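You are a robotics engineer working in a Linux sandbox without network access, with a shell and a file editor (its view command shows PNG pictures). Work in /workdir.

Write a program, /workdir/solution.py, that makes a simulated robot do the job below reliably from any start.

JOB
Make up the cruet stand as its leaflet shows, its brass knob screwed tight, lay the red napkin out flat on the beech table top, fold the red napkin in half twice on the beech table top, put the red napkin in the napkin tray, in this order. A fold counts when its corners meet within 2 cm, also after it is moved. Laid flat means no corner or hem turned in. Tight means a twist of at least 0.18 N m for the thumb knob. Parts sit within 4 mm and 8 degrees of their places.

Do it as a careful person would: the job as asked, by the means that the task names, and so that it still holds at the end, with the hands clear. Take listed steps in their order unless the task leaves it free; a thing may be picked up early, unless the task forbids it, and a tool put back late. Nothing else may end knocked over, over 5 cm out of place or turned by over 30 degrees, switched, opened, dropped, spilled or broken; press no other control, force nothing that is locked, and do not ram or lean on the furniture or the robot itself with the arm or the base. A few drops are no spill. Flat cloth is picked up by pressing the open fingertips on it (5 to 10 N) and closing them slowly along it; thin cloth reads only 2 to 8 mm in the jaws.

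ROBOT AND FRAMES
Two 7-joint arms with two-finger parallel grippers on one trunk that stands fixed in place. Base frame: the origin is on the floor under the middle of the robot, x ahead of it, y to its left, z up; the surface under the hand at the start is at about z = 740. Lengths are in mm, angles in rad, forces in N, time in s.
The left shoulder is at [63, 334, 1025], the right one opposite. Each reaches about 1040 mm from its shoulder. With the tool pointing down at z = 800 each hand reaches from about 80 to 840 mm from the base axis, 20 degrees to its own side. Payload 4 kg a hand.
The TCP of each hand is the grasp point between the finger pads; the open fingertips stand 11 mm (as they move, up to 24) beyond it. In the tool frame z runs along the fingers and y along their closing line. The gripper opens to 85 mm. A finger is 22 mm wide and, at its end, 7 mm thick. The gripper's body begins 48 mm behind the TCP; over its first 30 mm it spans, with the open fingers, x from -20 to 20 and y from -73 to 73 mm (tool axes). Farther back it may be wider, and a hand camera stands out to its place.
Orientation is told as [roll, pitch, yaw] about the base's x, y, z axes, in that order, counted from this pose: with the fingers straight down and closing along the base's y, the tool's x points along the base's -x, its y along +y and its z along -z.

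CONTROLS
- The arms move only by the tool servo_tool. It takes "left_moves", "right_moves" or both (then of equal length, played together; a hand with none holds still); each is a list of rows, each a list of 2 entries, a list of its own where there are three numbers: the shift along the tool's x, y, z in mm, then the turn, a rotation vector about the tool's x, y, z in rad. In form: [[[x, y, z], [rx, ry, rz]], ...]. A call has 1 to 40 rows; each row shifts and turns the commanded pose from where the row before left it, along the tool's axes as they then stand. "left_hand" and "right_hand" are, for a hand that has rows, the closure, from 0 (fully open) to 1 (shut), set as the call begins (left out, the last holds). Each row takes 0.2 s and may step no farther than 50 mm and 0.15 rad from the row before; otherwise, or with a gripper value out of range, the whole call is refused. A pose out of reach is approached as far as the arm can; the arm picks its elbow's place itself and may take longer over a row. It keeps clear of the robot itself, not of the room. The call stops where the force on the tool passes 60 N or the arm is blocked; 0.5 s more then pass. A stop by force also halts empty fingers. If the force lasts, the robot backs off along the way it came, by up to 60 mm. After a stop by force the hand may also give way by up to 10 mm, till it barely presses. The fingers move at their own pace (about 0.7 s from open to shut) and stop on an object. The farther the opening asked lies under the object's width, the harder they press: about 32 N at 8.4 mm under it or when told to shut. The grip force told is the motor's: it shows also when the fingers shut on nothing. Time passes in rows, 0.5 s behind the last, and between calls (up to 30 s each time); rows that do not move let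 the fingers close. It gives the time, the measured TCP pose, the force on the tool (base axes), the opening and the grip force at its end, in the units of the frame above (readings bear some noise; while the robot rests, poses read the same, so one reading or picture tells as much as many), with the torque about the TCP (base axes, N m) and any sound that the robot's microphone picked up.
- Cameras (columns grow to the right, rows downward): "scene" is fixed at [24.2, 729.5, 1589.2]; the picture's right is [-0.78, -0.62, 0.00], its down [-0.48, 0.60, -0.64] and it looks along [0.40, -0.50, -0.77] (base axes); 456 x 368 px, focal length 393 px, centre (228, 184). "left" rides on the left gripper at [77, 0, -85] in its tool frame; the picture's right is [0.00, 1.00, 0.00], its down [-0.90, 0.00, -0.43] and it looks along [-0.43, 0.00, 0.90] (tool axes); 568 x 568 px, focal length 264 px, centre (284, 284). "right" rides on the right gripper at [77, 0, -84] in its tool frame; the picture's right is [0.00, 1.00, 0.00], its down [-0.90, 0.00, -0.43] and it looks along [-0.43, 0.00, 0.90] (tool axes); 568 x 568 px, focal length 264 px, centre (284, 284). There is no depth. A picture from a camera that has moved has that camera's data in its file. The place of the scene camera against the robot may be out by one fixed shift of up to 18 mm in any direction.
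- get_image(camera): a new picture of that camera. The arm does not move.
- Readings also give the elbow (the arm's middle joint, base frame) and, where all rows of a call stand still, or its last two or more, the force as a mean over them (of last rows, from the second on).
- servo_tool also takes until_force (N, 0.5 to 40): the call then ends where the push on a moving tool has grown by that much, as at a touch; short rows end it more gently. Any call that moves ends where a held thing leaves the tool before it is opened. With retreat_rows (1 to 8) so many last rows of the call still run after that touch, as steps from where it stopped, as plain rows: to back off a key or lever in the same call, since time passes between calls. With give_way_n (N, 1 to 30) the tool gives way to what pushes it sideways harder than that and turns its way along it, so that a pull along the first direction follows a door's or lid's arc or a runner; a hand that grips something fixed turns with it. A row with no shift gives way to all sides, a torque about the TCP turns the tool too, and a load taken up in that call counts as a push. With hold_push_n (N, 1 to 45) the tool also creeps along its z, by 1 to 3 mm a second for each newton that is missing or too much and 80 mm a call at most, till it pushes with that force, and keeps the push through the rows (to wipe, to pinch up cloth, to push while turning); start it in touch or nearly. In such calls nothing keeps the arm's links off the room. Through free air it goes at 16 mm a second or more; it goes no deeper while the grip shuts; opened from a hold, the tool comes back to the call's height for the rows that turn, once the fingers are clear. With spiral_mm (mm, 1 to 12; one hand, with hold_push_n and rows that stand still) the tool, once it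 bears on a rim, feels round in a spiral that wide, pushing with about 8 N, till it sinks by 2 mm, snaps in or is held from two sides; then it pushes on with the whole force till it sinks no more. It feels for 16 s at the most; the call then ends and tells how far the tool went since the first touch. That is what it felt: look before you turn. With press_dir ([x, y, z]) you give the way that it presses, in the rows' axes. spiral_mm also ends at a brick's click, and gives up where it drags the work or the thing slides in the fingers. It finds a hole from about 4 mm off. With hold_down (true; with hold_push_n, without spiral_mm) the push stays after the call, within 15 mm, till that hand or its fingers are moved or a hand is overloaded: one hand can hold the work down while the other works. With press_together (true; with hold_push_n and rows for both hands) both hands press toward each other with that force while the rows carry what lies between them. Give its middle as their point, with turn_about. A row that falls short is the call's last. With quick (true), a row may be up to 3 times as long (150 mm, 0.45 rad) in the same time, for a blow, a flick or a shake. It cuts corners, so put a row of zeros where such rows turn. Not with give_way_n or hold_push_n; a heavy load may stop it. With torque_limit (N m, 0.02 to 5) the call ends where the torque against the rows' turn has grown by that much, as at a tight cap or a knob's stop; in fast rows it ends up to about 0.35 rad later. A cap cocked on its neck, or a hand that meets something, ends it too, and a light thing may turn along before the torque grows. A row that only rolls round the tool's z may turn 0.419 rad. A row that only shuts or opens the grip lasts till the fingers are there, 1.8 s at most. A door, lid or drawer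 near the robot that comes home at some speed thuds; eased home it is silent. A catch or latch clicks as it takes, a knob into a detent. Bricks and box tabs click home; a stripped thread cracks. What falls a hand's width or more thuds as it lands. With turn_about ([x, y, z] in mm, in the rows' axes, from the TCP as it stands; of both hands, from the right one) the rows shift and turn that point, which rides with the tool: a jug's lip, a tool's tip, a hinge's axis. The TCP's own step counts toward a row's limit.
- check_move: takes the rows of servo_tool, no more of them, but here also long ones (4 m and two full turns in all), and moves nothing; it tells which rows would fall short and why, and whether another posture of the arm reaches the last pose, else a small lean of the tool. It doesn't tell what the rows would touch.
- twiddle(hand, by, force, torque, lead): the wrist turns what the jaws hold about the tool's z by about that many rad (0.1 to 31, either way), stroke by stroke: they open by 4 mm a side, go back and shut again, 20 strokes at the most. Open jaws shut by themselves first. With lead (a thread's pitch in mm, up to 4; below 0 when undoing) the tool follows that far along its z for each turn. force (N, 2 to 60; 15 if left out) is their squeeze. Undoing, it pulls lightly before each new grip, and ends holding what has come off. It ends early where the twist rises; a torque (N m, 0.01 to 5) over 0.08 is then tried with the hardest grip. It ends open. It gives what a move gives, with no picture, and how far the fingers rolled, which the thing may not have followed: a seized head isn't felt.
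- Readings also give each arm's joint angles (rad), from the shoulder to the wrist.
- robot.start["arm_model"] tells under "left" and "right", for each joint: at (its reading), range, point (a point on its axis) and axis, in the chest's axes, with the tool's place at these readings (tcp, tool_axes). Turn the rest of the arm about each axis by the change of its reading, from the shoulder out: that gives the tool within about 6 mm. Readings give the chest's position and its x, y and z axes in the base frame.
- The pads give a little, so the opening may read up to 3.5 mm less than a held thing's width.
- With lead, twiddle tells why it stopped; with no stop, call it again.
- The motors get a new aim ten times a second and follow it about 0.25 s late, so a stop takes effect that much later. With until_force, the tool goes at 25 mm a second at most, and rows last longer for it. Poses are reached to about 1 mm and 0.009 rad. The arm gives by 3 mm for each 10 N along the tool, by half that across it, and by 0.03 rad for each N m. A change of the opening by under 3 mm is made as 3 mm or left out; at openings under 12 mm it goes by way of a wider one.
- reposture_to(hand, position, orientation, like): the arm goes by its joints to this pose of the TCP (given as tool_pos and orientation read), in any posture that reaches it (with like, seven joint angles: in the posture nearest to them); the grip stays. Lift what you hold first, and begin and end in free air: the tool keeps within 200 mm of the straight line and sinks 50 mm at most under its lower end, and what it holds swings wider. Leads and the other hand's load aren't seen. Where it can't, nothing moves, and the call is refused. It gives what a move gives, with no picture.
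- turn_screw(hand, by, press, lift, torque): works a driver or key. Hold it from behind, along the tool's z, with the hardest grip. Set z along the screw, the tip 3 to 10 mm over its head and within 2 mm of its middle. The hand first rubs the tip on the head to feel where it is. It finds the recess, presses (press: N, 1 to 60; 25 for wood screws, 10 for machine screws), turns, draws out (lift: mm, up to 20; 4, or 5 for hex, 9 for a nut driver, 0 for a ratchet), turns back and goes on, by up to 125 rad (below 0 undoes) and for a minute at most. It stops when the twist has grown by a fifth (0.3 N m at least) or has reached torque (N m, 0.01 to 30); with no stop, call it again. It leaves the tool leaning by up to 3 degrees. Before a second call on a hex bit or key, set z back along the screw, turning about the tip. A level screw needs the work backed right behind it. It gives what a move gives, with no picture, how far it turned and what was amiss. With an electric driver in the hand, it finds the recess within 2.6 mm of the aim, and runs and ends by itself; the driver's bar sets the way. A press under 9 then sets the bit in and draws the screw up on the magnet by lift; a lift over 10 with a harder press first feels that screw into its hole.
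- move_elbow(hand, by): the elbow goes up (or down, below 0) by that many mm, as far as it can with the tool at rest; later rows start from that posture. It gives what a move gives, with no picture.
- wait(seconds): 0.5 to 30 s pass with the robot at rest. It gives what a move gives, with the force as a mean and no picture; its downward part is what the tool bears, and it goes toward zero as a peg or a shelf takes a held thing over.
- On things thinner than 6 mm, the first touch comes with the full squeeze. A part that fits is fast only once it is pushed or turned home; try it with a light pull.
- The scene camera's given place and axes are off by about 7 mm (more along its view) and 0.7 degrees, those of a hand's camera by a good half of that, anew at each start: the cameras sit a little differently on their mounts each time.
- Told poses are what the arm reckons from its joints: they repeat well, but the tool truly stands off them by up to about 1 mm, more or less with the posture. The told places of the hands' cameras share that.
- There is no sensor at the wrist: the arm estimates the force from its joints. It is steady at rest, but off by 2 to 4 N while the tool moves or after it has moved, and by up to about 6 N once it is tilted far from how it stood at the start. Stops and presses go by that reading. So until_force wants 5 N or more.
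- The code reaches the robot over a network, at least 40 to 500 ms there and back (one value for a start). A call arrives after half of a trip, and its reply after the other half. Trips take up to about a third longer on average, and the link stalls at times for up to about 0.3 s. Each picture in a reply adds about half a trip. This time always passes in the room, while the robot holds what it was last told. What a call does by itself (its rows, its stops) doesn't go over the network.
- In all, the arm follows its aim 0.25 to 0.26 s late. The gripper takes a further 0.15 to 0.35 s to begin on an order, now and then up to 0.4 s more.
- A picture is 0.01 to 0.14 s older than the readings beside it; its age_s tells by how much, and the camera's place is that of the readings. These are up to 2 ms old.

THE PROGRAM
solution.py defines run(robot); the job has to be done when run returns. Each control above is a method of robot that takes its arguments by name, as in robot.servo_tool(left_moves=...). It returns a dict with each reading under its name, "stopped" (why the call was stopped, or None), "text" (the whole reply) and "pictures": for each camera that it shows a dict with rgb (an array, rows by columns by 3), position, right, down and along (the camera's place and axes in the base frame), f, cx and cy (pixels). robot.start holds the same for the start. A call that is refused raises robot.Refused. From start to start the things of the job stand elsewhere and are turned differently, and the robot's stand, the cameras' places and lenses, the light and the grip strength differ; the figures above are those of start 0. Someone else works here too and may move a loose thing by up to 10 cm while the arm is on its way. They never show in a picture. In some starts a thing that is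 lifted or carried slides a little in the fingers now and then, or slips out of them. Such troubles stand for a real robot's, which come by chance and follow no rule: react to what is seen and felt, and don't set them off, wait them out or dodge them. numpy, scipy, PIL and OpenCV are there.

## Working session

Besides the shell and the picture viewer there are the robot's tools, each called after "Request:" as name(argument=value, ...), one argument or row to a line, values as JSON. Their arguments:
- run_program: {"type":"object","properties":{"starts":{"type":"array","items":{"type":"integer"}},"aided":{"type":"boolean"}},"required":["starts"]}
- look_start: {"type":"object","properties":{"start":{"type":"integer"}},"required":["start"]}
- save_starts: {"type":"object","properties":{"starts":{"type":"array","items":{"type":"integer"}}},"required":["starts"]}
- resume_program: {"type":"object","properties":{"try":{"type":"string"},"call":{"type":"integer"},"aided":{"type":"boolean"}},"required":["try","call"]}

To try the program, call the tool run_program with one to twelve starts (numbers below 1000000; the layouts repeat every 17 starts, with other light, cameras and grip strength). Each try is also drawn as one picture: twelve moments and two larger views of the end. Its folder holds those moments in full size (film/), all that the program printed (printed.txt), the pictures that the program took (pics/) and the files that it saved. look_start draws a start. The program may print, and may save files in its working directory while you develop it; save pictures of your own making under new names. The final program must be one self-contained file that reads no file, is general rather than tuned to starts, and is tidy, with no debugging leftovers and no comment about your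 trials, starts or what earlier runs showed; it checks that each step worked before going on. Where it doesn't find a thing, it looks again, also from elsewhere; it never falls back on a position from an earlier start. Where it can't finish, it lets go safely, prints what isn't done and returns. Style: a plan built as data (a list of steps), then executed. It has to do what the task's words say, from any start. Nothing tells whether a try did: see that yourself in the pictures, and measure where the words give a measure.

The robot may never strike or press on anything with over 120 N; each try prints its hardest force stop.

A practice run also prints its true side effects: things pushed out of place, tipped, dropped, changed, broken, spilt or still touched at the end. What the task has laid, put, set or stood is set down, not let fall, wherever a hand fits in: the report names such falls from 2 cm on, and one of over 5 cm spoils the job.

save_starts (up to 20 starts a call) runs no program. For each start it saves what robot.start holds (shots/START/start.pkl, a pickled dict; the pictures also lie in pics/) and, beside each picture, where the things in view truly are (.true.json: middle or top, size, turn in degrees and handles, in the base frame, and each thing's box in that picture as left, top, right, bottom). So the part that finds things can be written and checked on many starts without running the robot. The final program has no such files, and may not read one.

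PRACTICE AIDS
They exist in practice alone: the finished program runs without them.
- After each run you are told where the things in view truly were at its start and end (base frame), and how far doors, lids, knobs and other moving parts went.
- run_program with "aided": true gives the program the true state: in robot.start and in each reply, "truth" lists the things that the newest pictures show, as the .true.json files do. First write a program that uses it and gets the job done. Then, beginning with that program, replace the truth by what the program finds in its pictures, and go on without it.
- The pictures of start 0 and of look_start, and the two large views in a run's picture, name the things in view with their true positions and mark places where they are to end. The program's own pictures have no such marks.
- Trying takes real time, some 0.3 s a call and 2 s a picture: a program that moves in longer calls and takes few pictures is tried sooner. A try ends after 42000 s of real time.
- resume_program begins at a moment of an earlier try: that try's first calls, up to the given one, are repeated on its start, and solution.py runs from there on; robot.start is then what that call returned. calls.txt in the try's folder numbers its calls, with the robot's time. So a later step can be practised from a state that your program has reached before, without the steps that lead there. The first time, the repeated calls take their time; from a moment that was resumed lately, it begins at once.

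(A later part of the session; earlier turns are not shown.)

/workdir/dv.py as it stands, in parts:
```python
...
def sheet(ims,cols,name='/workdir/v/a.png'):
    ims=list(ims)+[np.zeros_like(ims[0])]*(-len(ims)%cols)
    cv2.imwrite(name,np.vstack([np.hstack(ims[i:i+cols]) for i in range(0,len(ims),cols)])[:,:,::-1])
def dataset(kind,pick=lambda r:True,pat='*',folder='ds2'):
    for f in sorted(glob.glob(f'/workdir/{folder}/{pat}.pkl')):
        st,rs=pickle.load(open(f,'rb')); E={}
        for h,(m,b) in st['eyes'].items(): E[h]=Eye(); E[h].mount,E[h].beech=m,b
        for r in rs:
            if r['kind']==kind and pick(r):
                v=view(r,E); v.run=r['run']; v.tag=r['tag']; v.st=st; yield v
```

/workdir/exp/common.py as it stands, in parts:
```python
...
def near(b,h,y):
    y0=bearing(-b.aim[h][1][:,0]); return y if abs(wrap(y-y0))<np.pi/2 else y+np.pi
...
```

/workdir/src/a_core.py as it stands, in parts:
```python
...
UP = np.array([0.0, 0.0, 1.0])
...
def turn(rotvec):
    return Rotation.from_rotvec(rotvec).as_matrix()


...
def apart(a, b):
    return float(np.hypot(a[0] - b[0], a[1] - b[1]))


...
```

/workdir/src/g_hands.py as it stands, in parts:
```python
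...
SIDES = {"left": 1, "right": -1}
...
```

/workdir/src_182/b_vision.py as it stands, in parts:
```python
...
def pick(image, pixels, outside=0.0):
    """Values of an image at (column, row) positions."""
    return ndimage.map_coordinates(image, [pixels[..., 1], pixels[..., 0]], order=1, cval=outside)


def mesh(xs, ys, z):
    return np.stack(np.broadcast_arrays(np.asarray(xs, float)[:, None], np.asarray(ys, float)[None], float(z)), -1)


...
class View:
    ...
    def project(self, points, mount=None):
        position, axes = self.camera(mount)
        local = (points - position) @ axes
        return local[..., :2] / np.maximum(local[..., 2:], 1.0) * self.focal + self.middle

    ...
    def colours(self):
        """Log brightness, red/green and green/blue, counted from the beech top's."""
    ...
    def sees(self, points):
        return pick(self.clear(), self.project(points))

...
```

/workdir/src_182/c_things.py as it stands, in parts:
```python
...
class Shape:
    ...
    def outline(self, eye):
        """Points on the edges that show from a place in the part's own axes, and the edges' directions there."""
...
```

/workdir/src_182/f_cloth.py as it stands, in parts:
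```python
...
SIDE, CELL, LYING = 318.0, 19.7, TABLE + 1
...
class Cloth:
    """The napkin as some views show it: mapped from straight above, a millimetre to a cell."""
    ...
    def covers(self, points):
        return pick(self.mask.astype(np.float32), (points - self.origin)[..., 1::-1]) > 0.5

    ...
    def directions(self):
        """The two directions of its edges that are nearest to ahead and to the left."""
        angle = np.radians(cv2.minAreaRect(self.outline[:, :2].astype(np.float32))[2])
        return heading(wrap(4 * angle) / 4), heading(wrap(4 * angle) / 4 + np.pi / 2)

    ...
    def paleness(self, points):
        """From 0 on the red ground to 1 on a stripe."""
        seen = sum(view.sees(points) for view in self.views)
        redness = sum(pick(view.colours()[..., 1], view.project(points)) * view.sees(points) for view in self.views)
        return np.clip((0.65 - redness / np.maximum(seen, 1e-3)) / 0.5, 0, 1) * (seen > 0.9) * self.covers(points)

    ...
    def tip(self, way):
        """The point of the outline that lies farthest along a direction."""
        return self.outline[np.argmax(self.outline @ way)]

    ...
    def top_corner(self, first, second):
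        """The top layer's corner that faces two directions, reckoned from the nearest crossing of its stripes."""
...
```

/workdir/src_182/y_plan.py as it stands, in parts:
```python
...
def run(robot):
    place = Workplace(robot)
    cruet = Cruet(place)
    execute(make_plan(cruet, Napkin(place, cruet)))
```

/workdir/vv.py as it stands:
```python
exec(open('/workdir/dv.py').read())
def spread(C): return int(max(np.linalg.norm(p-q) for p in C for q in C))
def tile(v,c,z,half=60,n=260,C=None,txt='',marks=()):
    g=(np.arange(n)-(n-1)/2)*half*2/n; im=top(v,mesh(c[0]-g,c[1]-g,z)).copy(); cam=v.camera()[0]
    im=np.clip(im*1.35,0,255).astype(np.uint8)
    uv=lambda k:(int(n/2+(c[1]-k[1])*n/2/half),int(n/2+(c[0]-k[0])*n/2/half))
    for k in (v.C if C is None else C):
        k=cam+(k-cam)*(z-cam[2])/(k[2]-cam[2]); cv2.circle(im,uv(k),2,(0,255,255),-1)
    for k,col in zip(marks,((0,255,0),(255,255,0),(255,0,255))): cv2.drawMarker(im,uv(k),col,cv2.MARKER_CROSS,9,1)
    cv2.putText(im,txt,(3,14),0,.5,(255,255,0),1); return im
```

View /workdir/v/a.png

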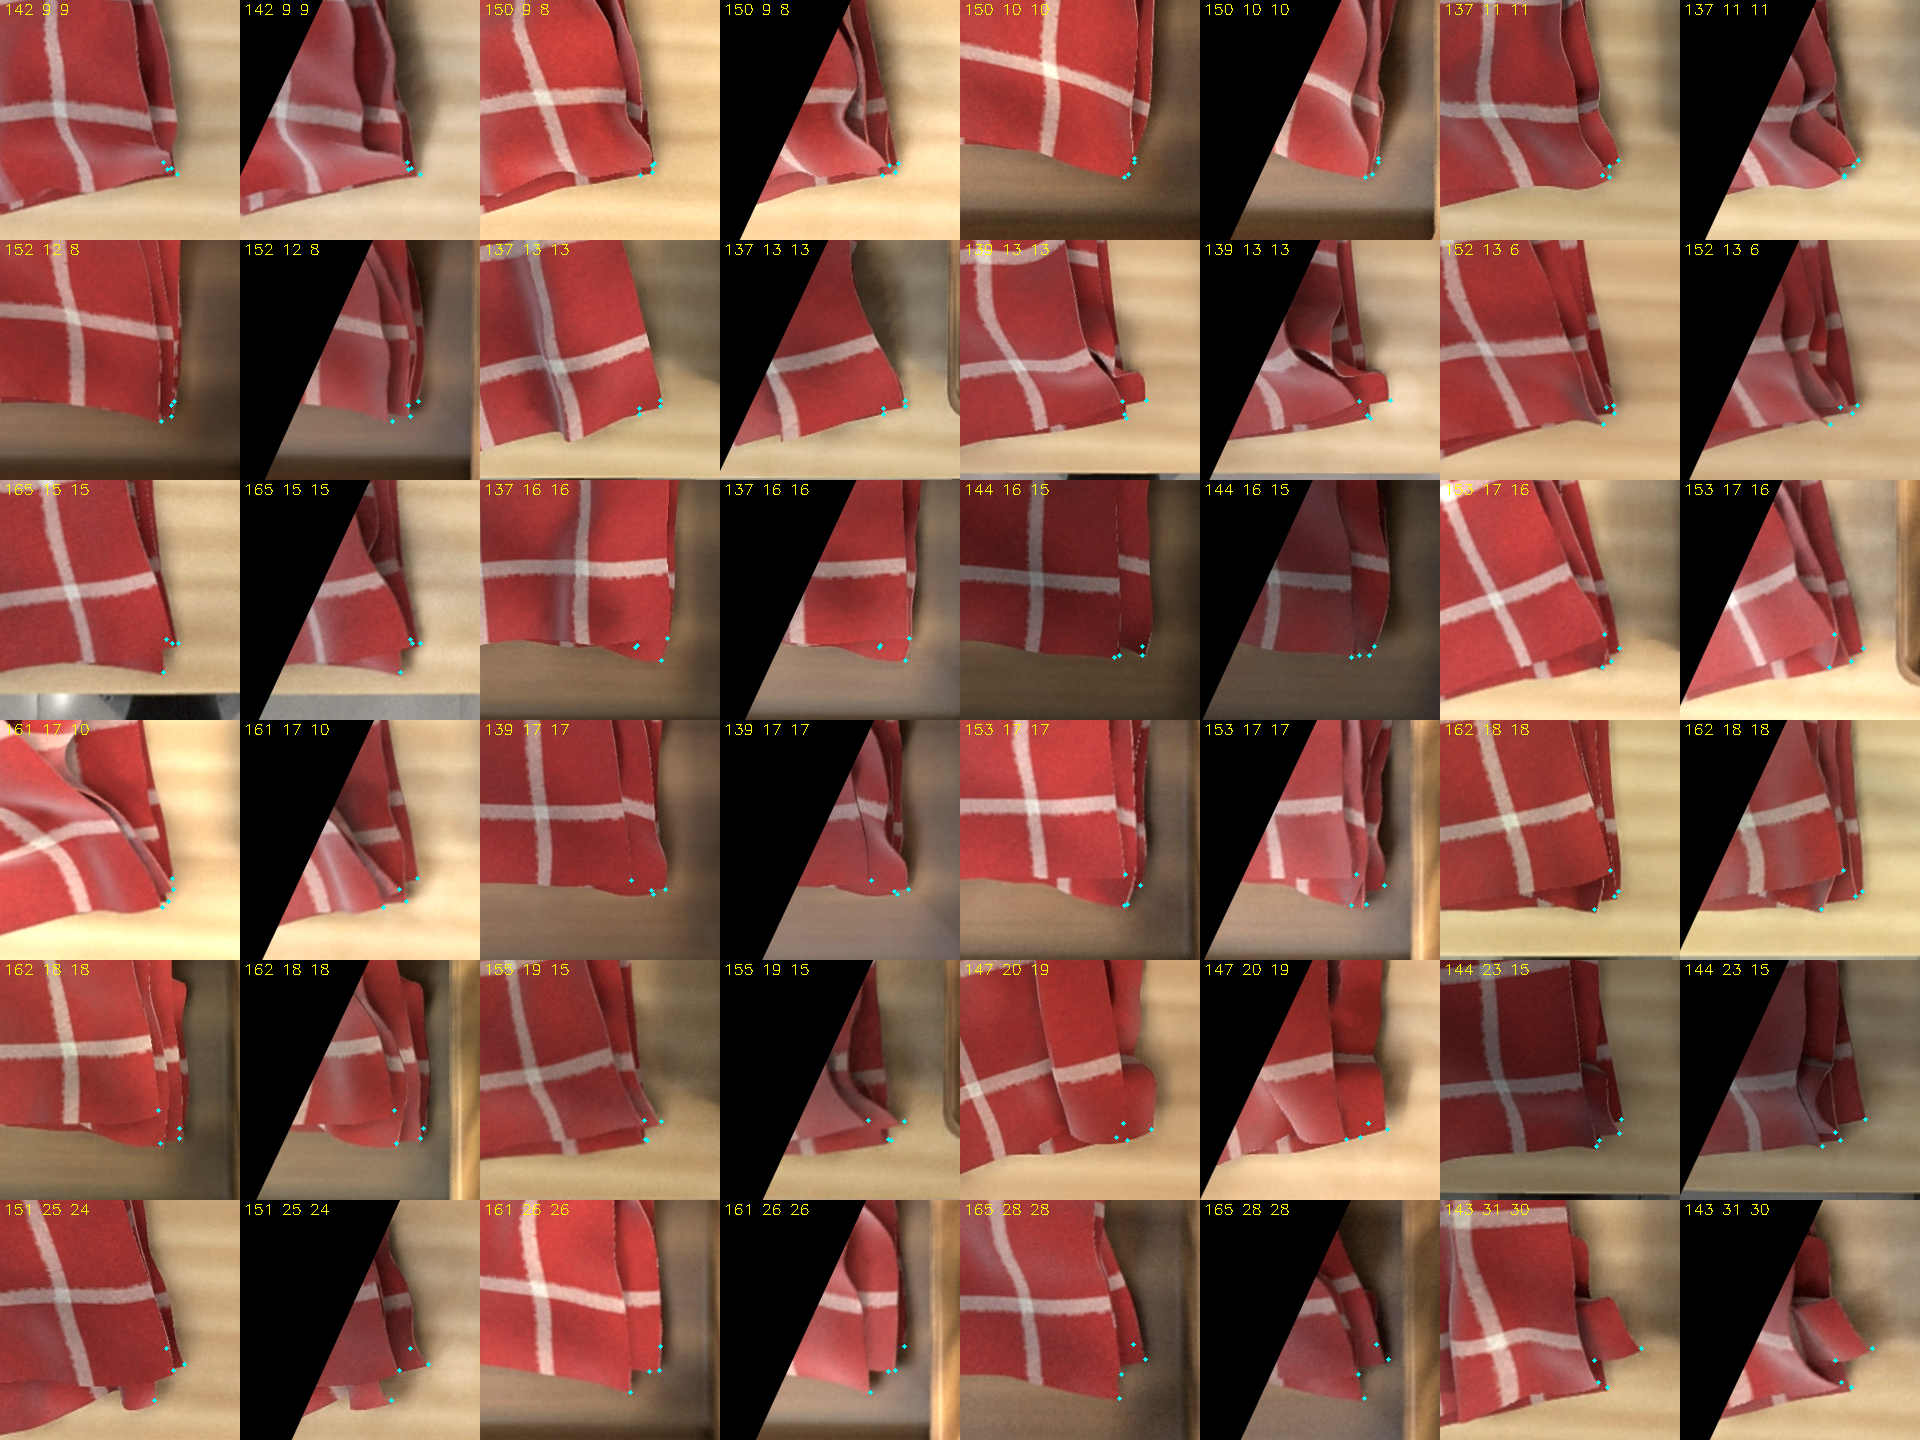

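```bash
cd /workdir && cat > v2.py <<'E'
exec(open('/workdir/vv.py').read())
def feats(v,c,z,first,second):
    cl=Cloth([v],c,110,z,600)
    def tipd(a): return cl.tip(np.cos(a)*first+np.sin(a)*second)
    t45=tipd(np.pi/4); near=cl.outline[np.linalg.norm(cl.outline-t45,axis=1)<42]
    S={a:near[np.argmax(near@(np.cos(np.radians(a))*first+np.sin(np.radians(a))*second))] for a in (15,20,25,45,65,70,75)}
    try: T=cl.top_corner(first,second)
    except Failed: T=None
    return cl,S,T
if __name__=='__main__':
  R=[]
  for kind,over,z in (('c_packet','packet',745),('c_tray_top','stowed',750)):
    V=list(dataset(kind)); O=list(dataset(over))
    for a in V[::2]:
        o=max((o for o in O if o.run==a.run and o.n<a.n),key=lambda o:o.n); ah,le=Cloth([o],a.C.mean(0),300,z).directions()
        cl,S,T=feats(a,a.C.mean(0),z,-ah,-le); top_=a.C[a.C[:,2].argmax()]
        R.append((spread(a.C*[1,1,0]),spread(a.C),a.run[-3:],[round(apart(S[k],S[90-k])) for k in (15,20,25)],None if T is None else (round(max(apart(T,S[k]) for k in (20,45,70))),(T-top_).round()[:2].tolist()),tile(a,a.C.mean(0)+[25,25,0],z,n=240,txt=f'{a.run[-3:]} {spread(a.C)}',marks=[S[20],S[70]]+([] if T is None else [T]))))
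  R.sort(key=lambda r:r[:2])
  for r in R: print(*r[:-1])
  sheet([r[-1] for r in R],8)
E
timeout 250 python3 v2.py
```

```text
6 13 152 [1, 1, 1] (6, [1.0, 1.0])
8 9 150 [5, 5, 5] (3, [-1.0, 1.0])
8 12 152 [10, 8, 1] (7, [4.0, -1.0])
9 9 142 [21, 1, 1] (11, [-12.0, 4.0])
10 10 150 [4, 1, 1] (3, [4.0, -3.0])
10 17 161 [17, 9, 9] (17, [2.0, 14.0])
11 11 137 [13, 11, 11] (15, [-6.0, 4.0])
13 13 137 [0, 0, 0] (56, [50.0, 21.0])
13 13 139 [13, 13, 13] (50, [33.0, 28.0])
15 15 165 [17, 17, 17] (9, [6.0, -4.0])
15 16 144 [2, 2, 0] (17, [-9.0, 14.0])
15 19 155 [13, 13, 13] (11, [-11.0, 3.0])
15 23 144 [21, 21, 9] (55, [40.0, 25.0])
16 16 137 [0, 0, 0] (6, [-1.0, -11.0])
16 17 153 [9, 9, 9] (9, [8.0, -1.0])
17 17 139 [10, 10, 2] (19, [-6.0, 1.0])
17 17 153 [14, 14, 12] (11, [7.0, 1.0])
18 18 162 [14, 14, 0] (15, [10.0, -7.0])
18 18 162 [12, 1, 1] (14, [8.0, 3.0])
19 20 147 [18, 18, 1] (43, [-5.0, 24.0])
24 25 151 [28, 28, 24] (19, [-4.0, 7.0])
26 26 161 [19, 19, 19] (15, [-6.0, 15.0])
28 28 165 [22, 22, 22] (17, [-6.0, 0.0])
30 31 143 [25, 25, 25] (34, [-31.0, 22.0])
```

View /workdir/v/a.png

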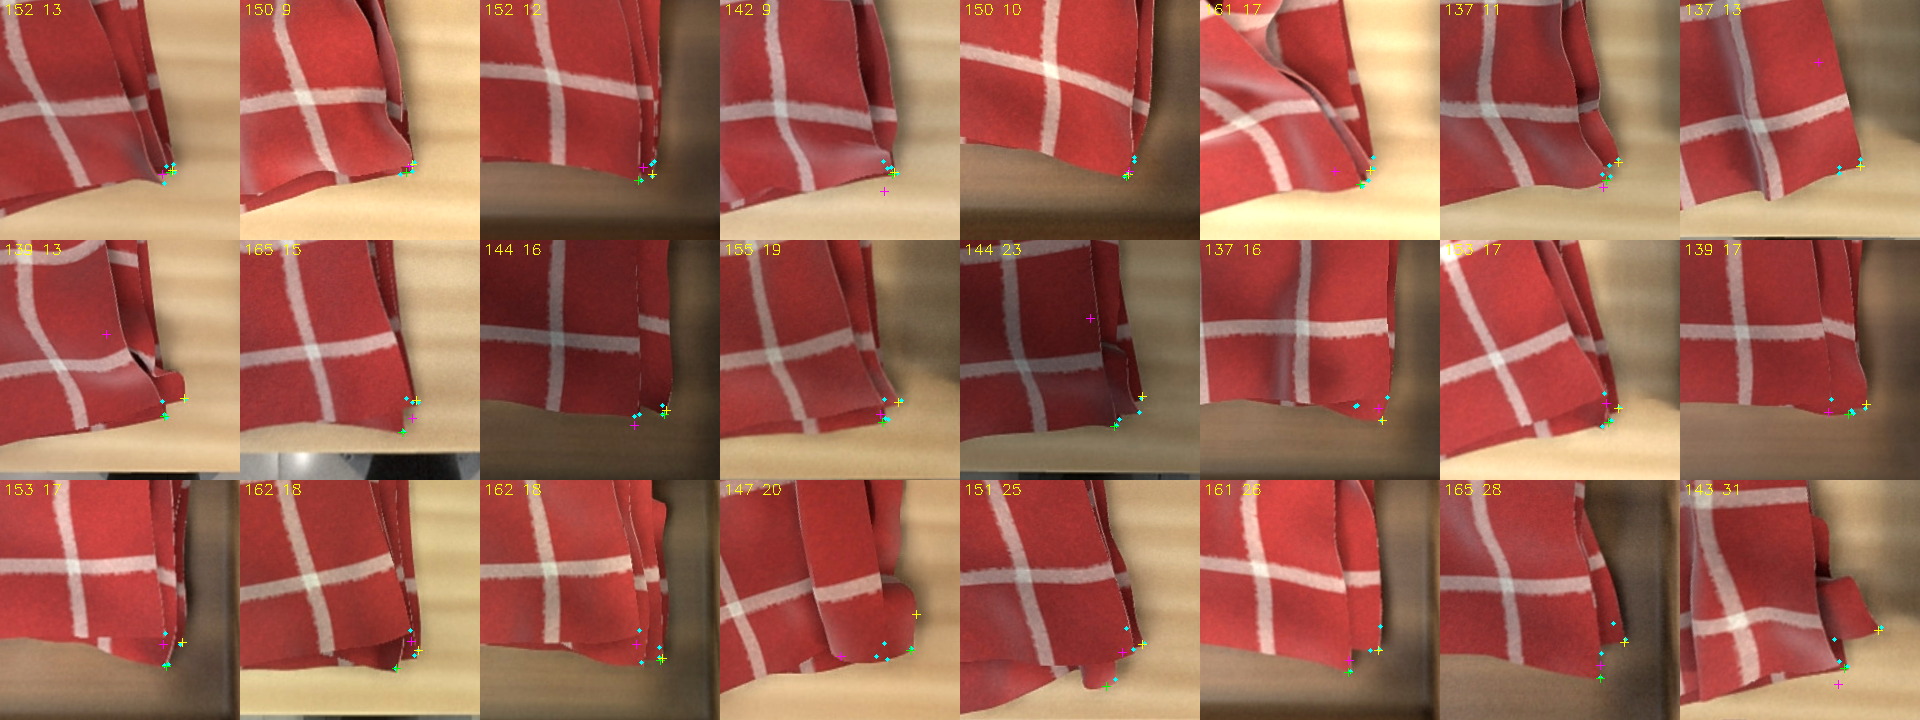

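```bash
cd /workdir && sed -n '/^class View/,/^def calibrate/p' src/b_vision.py | head -120; cat > v3.py <<'E'
exec(open('/workdir/vv.py').read())
def feats(v,c,z,first,second):
    cl=Cloth([v],c,110,z,600)
    t45=cl.tip(first+second); near=cl.outline[np.linalg.norm(cl.outline-t45,axis=1)<42]
    S=[near[np.argmax(near@w)] for w in (first+0.38*second,second+0.38*first)]
    steps=np.arange(12,92); patch=t45-steps[:,None,None]*first-steps[:,None]*second
    red=pick(v.colours()[...,1],v.project(patch)); ok=ndimage.binary_erosion(cl.covers(patch)&(v.sees(patch)>.9),iterations=3)
    X=patch.reshape(-1,3)[ndimage.gaussian_filter(np.where(ok,red,1),2).argmin()]
    T=X+2*CELL*(first+second)
    return S,T,t45
R=[]
for kind,over,z in (('c_packet','packet',745),('c_tray_top','stowed',750),('c_strip','strip',743)):
    V=list(dataset(kind)); O=list(dataset(over))
    for a in V[::2]:
        o=max((o for o in O if o.run==a.run and o.n<a.n),key=lambda o:o.n); big=Cloth([o],a.C.mean(0),330,z); ah,le=big.directions(); s=SIDES[a.cam]
        C=a.C if over!='strip' else a.C[np.argsort(-s*a.C[:,1])[:2]]
        try: S,T,t=feats(a,big.tip(s*le-ah),z,-ah,s*le)
        except Failed: continue
        R.append((over=='strip',spread(C*[1,1,0]),spread(C),a.run[-3:]+a.cam[0],round(apart(*S)),round(apart(T,t)),[round((t-T)@w) for w in (-ah,s*le)],tile(a,t+[25,-25*s,0],z,n=190,txt=f'{a.run[-3:]} {spread(C)}',marks=S+[T])))
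R.sort(key=lambda r:r[:3])
for r in R: print(*r[1:-1],end=' | ')
sheet([r[-1] for r in R if r[0]][-20:],10)
E
timeout 280 python3 v3.py
```

```text
class View:
    """One picture from a hand camera."""

    def __init__(self, picture, eye, tool, opening):
        self.eye, self.tool, self.opening = eye, tool, opening
        self.focal, self.middle = picture["f"], np.array([picture["cx"], picture["cy"]]) - 0.5
        axes = np.array([picture["right"], picture["down"], picture["along"]], float).T
        self.told = np.array(picture["position"], float), Rotation.from_matrix(axes).as_matrix()
        rgb = np.asarray(picture["rgb"], np.float32)
        self.light = np.log(rgb.mean(2) + 10)
        logs = np.log(cv2.GaussianBlur(rgb, (0, 0), 0.6) + 6)
        self.logs = np.dstack([logs.mean(2), logs[..., 0] - logs[..., 1], logs[..., 1] - logs[..., 2]])
        self.channels = np.array([self.light, 1.5 * self.logs[..., 1], self.logs[..., 2]])
        self.cache = {}

    def camera(self, mount=None):
        mount = self.eye.mount if mount is None else mount
        return self.told[0] + self.told[1] @ mount[:3], self.told[1] @ turn(mount[3:])

    def project(self, points, mount=None):
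        position, axes = self.camera(mount)
        local = (points - position) @ axes
        return local[..., :2] / np.maximum(local[..., 2:], 1.0) * self.focal + self.middle

    def from_tool(self, points):
        return self.tool[0] + np.asarray(points, float) @ self.tool[1].T

    def unmasked(self):
        """This view with no margin left out round the gripper, for a colour that the gripper does not have."""
        self.cache = {"clear": np.ones(self.light.shape, np.float32)}
        return self

    def clear(self):
        """1 where the picture is not taken up by the gripper."""
        if "clear" not in self.cache:
            mask = self.cache["clear"] = np.ones(self.light.shape, np.float32)
            for low, high in hand_boxes(self.opening)[:-2]:
                corners = np.array(list(itertools.product(*zip(low - 1.5, high + 1.5))))
                corners[:, 0] = np.minimum(corners[:, 0], 30)
                pixels = np.clip(self.project(self.from_tool(corners)), -2000, 2000)
                cv2.fillConvexPoly(mask, cv2.convexHull(pixels.astype(np.int32)), 0)
            mask[int(0.8 * len(mask)):] = 0
        return self.cache["clear"]

    def colours(self):
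        """Log brightness, red/green and green/blue, counted from the beech top's."""
        if "colours" not in self.cache:
            colours = self.cache["colours"] = self.logs - self.eye.beech
            beech = (np.abs(colours) < [0.9, 0.04, 0.06]).all(2) & (self.clear() > 0)
            if beech.sum() > 5000:
                colours[..., 0] -= np.median(colours[beech, 0])
        return self.cache["colours"]

    def tint(self, name):
        """From -1 where a pixel surely lacks this tint to 1 where it has it; 0 behind the gripper."""
        if name not in self.cache:
            low, high = np.array(TINTS[name]).T
            margin = np.minimum(self.colours() - low, high - self.colours()) / TINT_SOFTNESS
            self.cache[name] = (np.clip(margin.min(2), -1, 1) * self.clear()).astype(np.float32)
        return self.cache[name]

    def tint_at(self, name, points):
        return pick(self.tint(name), self.project(points))

    def sees(self, points):
        return pick(self.clear(), self.project(points))

    def contour(self, points, tangents, mount=None, coloured=False):
        """An edge in the picture, for fit_edges."""
        image = self.channels if coloured else self.light
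        return image, self.project(points, mount), self.project(points + 0.3 * tangents, mount)


def mean_tint(views, name, points):
    seen = sum(view.sees(points) for view in views)
    return sum(view.tint_at(name, points) for view in views) / np.maximum(seen, 1.0)


def right_of(pixels, ahead):
    along = ahead - pixels
    along /= np.maximum(np.linalg.norm(along, axis=-1, keepdims=True), 1e-9)
    return np.stack([-along[..., 1], along[..., 0]], -1)


def find_edges(image, pixels, ahead, reach):
    """The steepest edge near each point of a contour: its place, the normal, and whether it is there at all.

    In a grey image only a rise to the right counts; in a stack of channels any change does."""
    normals, steps = right_of(pixels, ahead), np.arange(-reach - 1.5, reach + 1.6, 0.125)
    lines = pixels[:, None] + normals[:, None] * steps[:, None]

    def slope(channel):
        profile = sum(pick(channel, lines + side * normals[:, None, ::-1] * [1, -1], np.nan) for side in (-1, 0, 1))
        return np.nan_to_num(ndimage.gaussian_filter1d(profile / 3, 6, axis=1, order=1)[:, 12:-12] * 8)

    rise = slope(image) if image.ndim == 2 else np.linalg.norm([slope(channel) for channel in image], axis=0)
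    return pixels + normals * steps[12:-12][rise.argmax(1), None], normals, rise.max(1) > 0.04


def fit_edges(contours, guess, spread, reaches):
    """Parameters that lay contours(parameters) on the pictures' edges, and how many of their points then fit."""
    guess = best = np.array(guess, float)
    for reach in reaches:
        edges = [find_edges(*contour, reach) for contour in contours(best)]

        def gaps(trial):
            return np.concatenate([((contour[1] - place) * normal).sum(1)[found]
                                   for contour, (place, normal, found) in zip(contours(trial), edges)])

        def misses(trial):
            scale = max(reach / 5, 0.5)
            sizes = gaps(trial) / scale
            return np.r_[(trial - guess) / spread, scale * np.sign(sizes) * np.sqrt(np.log1p(sizes ** 2))]

        best = guess + spread * optimize.least_squares(lambda x: misses(guess + spread * x), (best - guess) / spread,
                                                       ftol=1e-5).x
    return best, int((np.abs(gaps(best)) < 0.8).sum())


def finger_contour(views):
6 13 152r 1 17 [4, 17] | 8 9 150r 5 9 [6, 7] | 8 12 152r 8 13 [8, 11] | 9 9 142r 1 10 [4, 10] | 10 10 150r 1 9 [7, 6] | 10 17 161r 9 14 [0, 14] | 11 11 137r 11 16 [3, 16] | 13 13 137r 0 14 [-11, 8] | 13 13 139r 13 51 [45, 25] | 15 15 165r 17 6 [6, 1] | 15 16 144r 2 16 [-4, 16] | 15 19 155r 13 21 [-8, 20] | 15 23 144r 21 13 [-6, 12] | 16 16 137r 0 5 [4, 4] | 16 17 153r 9 12 [1, 12] | 17 17 139r 10 23 [-3, 23] | 17 17 153r 14 12 [7, 11] | 18 18 162r 14 9 [4, 9] | 18 18 162r 1 18 [5, 18] | 19 20 147r 1 42 [1, 42] | 24 25 151r 24 13 [8, 11] | 26 26 161r 19 23 [-4, 23] | 28 28 165r 22 11 [3, 11] | 30 31 143r 25 33 [-17, 28] | 1 1 142r 0 12 [-11, -3] | 1 2 137r 1 45 [45, -6] | 2 2 152r 2 9 [-8, -2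] | 2 3 139l 4 12 [-1, 12] | 2 4 161l 1 6 [-3, 5] | 3 3 137r 1 5 [4, -3] | 3 3 162r 6 2 [1, -2] | 4 4 139r 3 6 [6, -2] | 4 4 144l 1 7 [7, 1] | 4 4 153r 8 4 [-2, 3] | 4 4 155r 1 41 [41, 2] | 4 4 157l 1 6 [-1, 6] | 4 4 165r 2 3 [2, -2] | 5 5 137l 0 9 [-1, 9] | 5 5 150r 6 10 [-8, -5] | 5 5 152l 2 6 [0, 6] | 5 5 157r 7 11 [-5, -9] | 5 5 157r 0 11 [5, 10] | 5 6 145r 7 11 [-8, -7] | 6 6 149l 2 9 [7, 6] | 6 6 151r 1 9 [0, -9] | 6 7 137l 9 46 [44, 14] | 7 7 147l 3 7 [6, 5] | 7 7 166r 3 11 [-7, -8] | 8 8 142l 9 13 [-7, 11] | 8 8 147r 11 3 [-1, 3] | 8 8 149r 0 5 [1, 5] | 8 8 165l 4 14 [5, 14] | 8 9 161r 13 9 [-5, -7] | 9 10 145r 9 14 [-13, -3] | 10 10 150l 0 46 [45, 11] | 11 11 155l 12 8 [8, 1] | 11 11 166l 3 12 [-3, 12] | 12 12 144r 13 11 [-6, 9] | 12 13 151l 1 46 [38, 27] | 14 14 157l 14 9 [6, -7] | 15 16 143l 2 23 [22, 9] | 16 16 143r 0 20 [20, -2] | 18 18 153l 18 10 [9, -4] | 19 24 145l 0 12 [-6, 11] | 21 21 162l 21 5 [4, -3] | 22 22 156l 1 46 [45, 12] | 31 31 156r 1 39 [39, 6] | 35 35 145l 1 15 [-8, 13] | 
```

View /workdir/v/a.png

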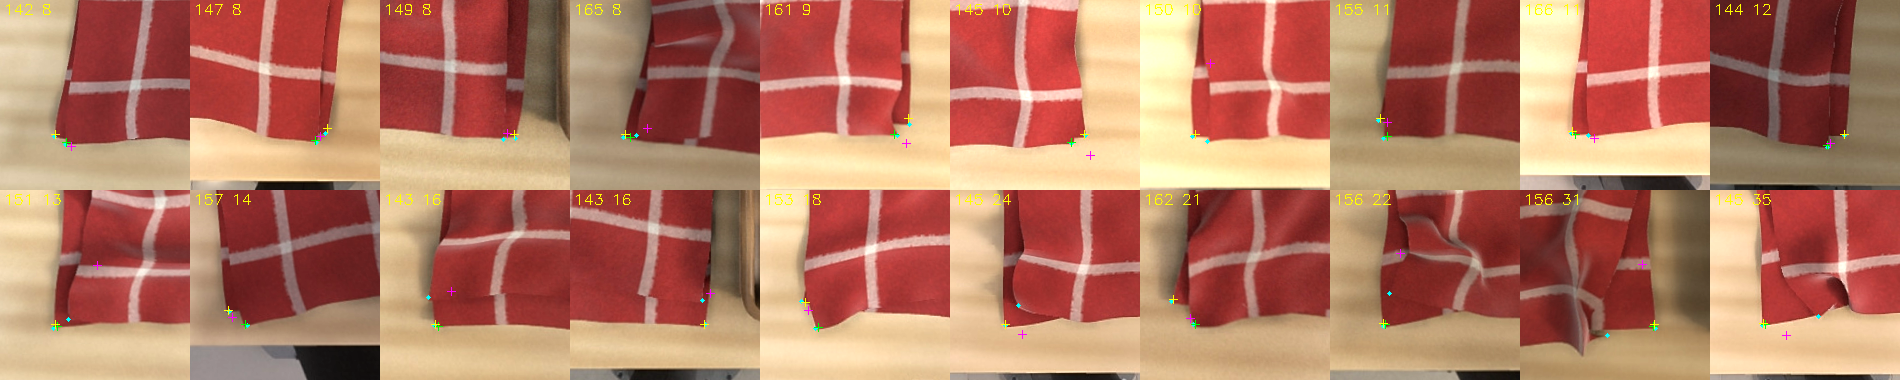

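```bash
cd /workdir && cat > v4.py <<'E'
exec(open('/workdir/vv.py').read())
def feats(v,c,z,first,second):
    cl=Cloth([v],c,110,z,600)
    t=cl.tip(first+second); near=cl.outline[np.linalg.norm(cl.outline-t,axis=1)<42]
    S=[near[np.argmax(near@w)] for w in (first+0.38*second,second+0.38*first)]
    pale=ndimage.gaussian_filter(cl.paleness(cl.plane).astype(np.float32),1.5)
    steps=np.arange(22,76); X=(t-steps[:,None,None]*first-steps[:,None]*second).reshape(-1,3)
    sc=[];D=[]
    for w,L in ((first,31),(second,31),(-first,21),(-second,21)):
        ways=np.array([turn(UP*a)@w for a in np.linspace(-.4,.4,17)])
        P=X[:,None,None]+ways[:,None]*np.arange(5,L,2.5)[:,None]
        a=pick(pale,(P-cl.origin)[...,1::-1].reshape(len(X),-1,2)).reshape(P.shape[:3]); a=(a.mean(2)+a.min(2))/2
        sc.append(a.max(1)); D.append(ways[a.argmax(1)])
    sc=np.array(sc); i=(sc.min(0)+sc.mean(0)).argmax()
    return S,[X[i]+2*CELL*((1-k)*(first+second)+k*(D[0][i]+D[1][i])) for k in (0,.5,1)],t,sc[:2,i].min()/sc[:,i].max()
R=[];Er=[]
for kind,over,z in (('c_packet','packet',745),('c_tray_top','stowed',750),('c_strip','strip',743)):
    V=list(dataset(kind)); O=list(dataset(over))
    for a in V[::2]:
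        o=max((o for o in O if o.run==a.run and o.n<a.n),key=lambda o:o.n); big=Cloth([o],a.C.mean(0),330,z); ah,le=big.directions(); s=SIDES[a.cam]
        C=a.C if over!='strip' else a.C[np.argsort(-s*a.C[:,1])[:2]]
        try: S,T,t,q=feats(a,big.tip(s*le-ah),z,-ah,s*le)
        except Failed: continue
        Er.append([over=='strip']+[(x-C[C[:,2].argmax()])@w for x in T for w in (-ah,s*le)])
        R.append((over=='strip',spread(C*[1,1,0]),spread(C),a.run[-3:]+a.cam[0],round(apart(*S)),[round(max(apart(x,p) for p in S+[t])) for x in T],round(q*100),tile(a,t+[25,-25*s,0],z,n=190,txt=f'{a.run[-3:]} {spread(C)}',marks=S+[T[1]])))
R.sort(key=lambda r:r[:3])
for r in R: print(*r[1:-1],end=' | ')
Er=np.array(Er)
for k in (0,1): e=Er[Er[:,0]==k,1:]; m=np.median(e,0); print('\n',m.round(1),(1.48*np.median(np.abs(e-m),0)).round(1))
sheet([r[-1] for r in R if r[0]][-20:],10)
E
timeout 280 python3 v4.py
```

```text
6 13 152r 1 [16, 11, 7] 97 | 8 9 150r 5 [6, 4, 3] 99 | 8 12 152r 8 [14, 11, 8] 98 | 9 9 142r 1 [12, 8, 8] 94 | 10 10 150r 1 [9, 5, 2] 98 | 10 17 161r 9 [11, 9, 11] 65 | 11 11 137r 11 [23, 17, 12] 98 | 13 13 137r 0 [13, 11, 10] 98 | 13 13 139r 13 [22, 20, 20] 97 | 15 15 165r 17 [13, 11, 11] 98 | 15 16 144r 2 [18, 18, 19] 99 | 15 19 155r 13 [23, 15, 8] 98 | 15 23 144r 21 [20, 22, 24] 97 | 16 16 137r 0 [4, 5, 7] 99 | 16 17 153r 9 [13, 9, 10] 99 | 17 17 139r 10 [24, 22, 20] 99 | 17 17 153r 14 [19, 14, 12] 99 | 18 18 162r 14 [9, 12, 16] 99 | 18 18 162r 1 [18, 17, 17] 100 | 19 20 147r 1 [36, 40, 44] 71 | 24 25 151r 24 [24, 19, 15] 99 | 26 26 161r 19 [22, 20, 18] 99 | 28 28 165r 22 [27, 22, 18] 98 | 30 31 143r 25 [29, 34, 39] 96 | 1 1 142r 0 [11, 10, 10] 87 | 1 2 137r 1 [2, 9, 16] 61 | 2 2 152r 2 [4, 11, 18] 91 | 2 3 139l 4 [14, 9, 9] 83 | 2 4 161l 1 [6, 6, 7] 97 | 3 3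 137r 1 [5, 7, 8] 99 | 3 3 162r 6 [5, 6, 7] 99 | 4 4 139r 3 [5, 5, 5] 98 | 4 4 144l 1 [6, 3, 2] 97 | 4 4 153r 8 [7, 5, 7] 98 | 4 4 155r 1 [36, 42, 48] 76 | 4 4 157l 1 [7, 7, 7] 98 | 4 4 165r 2 [6, 7, 8] 99 | 5 5 137l 0 [8, 6, 5] 95 | 5 5 150r 6 [12, 10, 10] 98 | 5 5 152l 2 [5, 5, 6] 98 | 5 5 157r 7 [13, 12, 13] 98 | 5 5 157r 0 [8, 3, 4] 85 | 5 6 145r 7 [14, 13, 13] 96 | 6 6 149l 2 [7, 3, 4] 98 | 6 6 151r 1 [9, 9, 11] 93 | 6 7 137l 9 [40, 44, 50] 42 | 7 7 147l 3 [5, 3, 3] 97 | 7 7 166r 3 [13, 11, 9] 98 | 8 8 142l 9 [12, 12, 12] 98 | 8 8 147r 11 [7, 7, 7] 99 | 8 8 149r 0 [5, 4, 3] 98 | 8 8 165l 4 [15, 13, 12] 97 | 8 9 161r 13 [14, 17, 19] 96 | 9 10 145r 9 [15, 13, 13] 95 | 10 10 150l 0 [14, 13, 13] 89 | 11 11 155l 12 [9, 8, 13] 98 | 11 11 166l 3 [15, 15, 15] 97 | 12 12 144r 13 [12, 10, 8] 97 | 12 13 151l 1 [44, 46, 48] 97 | 14 14 157l 14 [10, 8, 9] 99 | 15 16 143l 2 [22, 18, 17] 91 | 16 16 143r 0 [19, 18, 17] 99 | 18 18 153l 18 [13, 11, 17] 97 | 19 24 145l 0 [12, 7, 5] 94 | 21 21 162l 21 [16, 18, 20] 96 | 22 22 156l 1 [16, 11, 10] 70 | 31 31 156r 1 [37, 37, 37] 79 | 35 35 145l 1 [15, 18, 21] 34 | 
 [ 0.9 -8.1  0.8 -6.5  2.2 -2.7] [ 9.5  5.   9.1  3.7 10.   3.9]

 [ 0.4 -0.5  2.8  0.6  4.3  1.4] [7.2 5.3 8.  5.  7.2 5. ]
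```

```bash
cd /workdir && timeout 200 python3 - <<'E'
exec(open('/workdir/vv.py').read())
T=[];U=[]
for pat,h in (('182_start155','right'),('180_start137','left'),('180_start137','right'),('180_start151','left'),('182_start156','left'),('180_start145','left')):
    for a in list(dataset('c_strip',pat=pat))[::2]:
        if a.cam!=h: continue
        s=SIDES[h]; c=a.C[np.argsort(-s*a.C[:,1])[0]]; cl=Cloth([a],c,110,743,600); m=c+[35,-35*s,0]; g=(np.arange(200)-99.5)*0.7
        T.append(tile(a,m,743,70,200,txt=pat[-3:])); U.append(np.dstack([255*cl.paleness(mesh(m[0]-g,m[1]-g,743)),*[120*cl.covers(mesh(m[0]-g,m[1]-g,743))]*2]).astype(np.uint8))
sheet(T+U,len(T))
E
grep -n -A12 "^def pick" src/b_vision.py; grep -n '"red"' src/b_vision.py
```

```text
31:def pick(image, pixels, outside=0.0):
32-    """Values of an image at (column, row) positions."""
33-    return ndimage.map_coordinates(image, [pixels[..., 1], pixels[..., 0]], order=1, cval=outside)
34-
35-
36-def mesh(xs, ys, z):
37-    return np.stack(np.broadcast_arrays(np.asarray(xs, float)[:, None], np.asarray(ys, float)[None], float(z)), -1)
38-
39-
40-def ring(count):
41-    angles = np.arange(count) * 2 * np.pi / count
42-    return np.stack([np.cos(angles), np.sin(angles), 0 * angles], 1)
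43-
20:    "red": ((-ENDLESS, ENDLESS), (0.36, ENDLESS), (-0.50, -0.02)),
```

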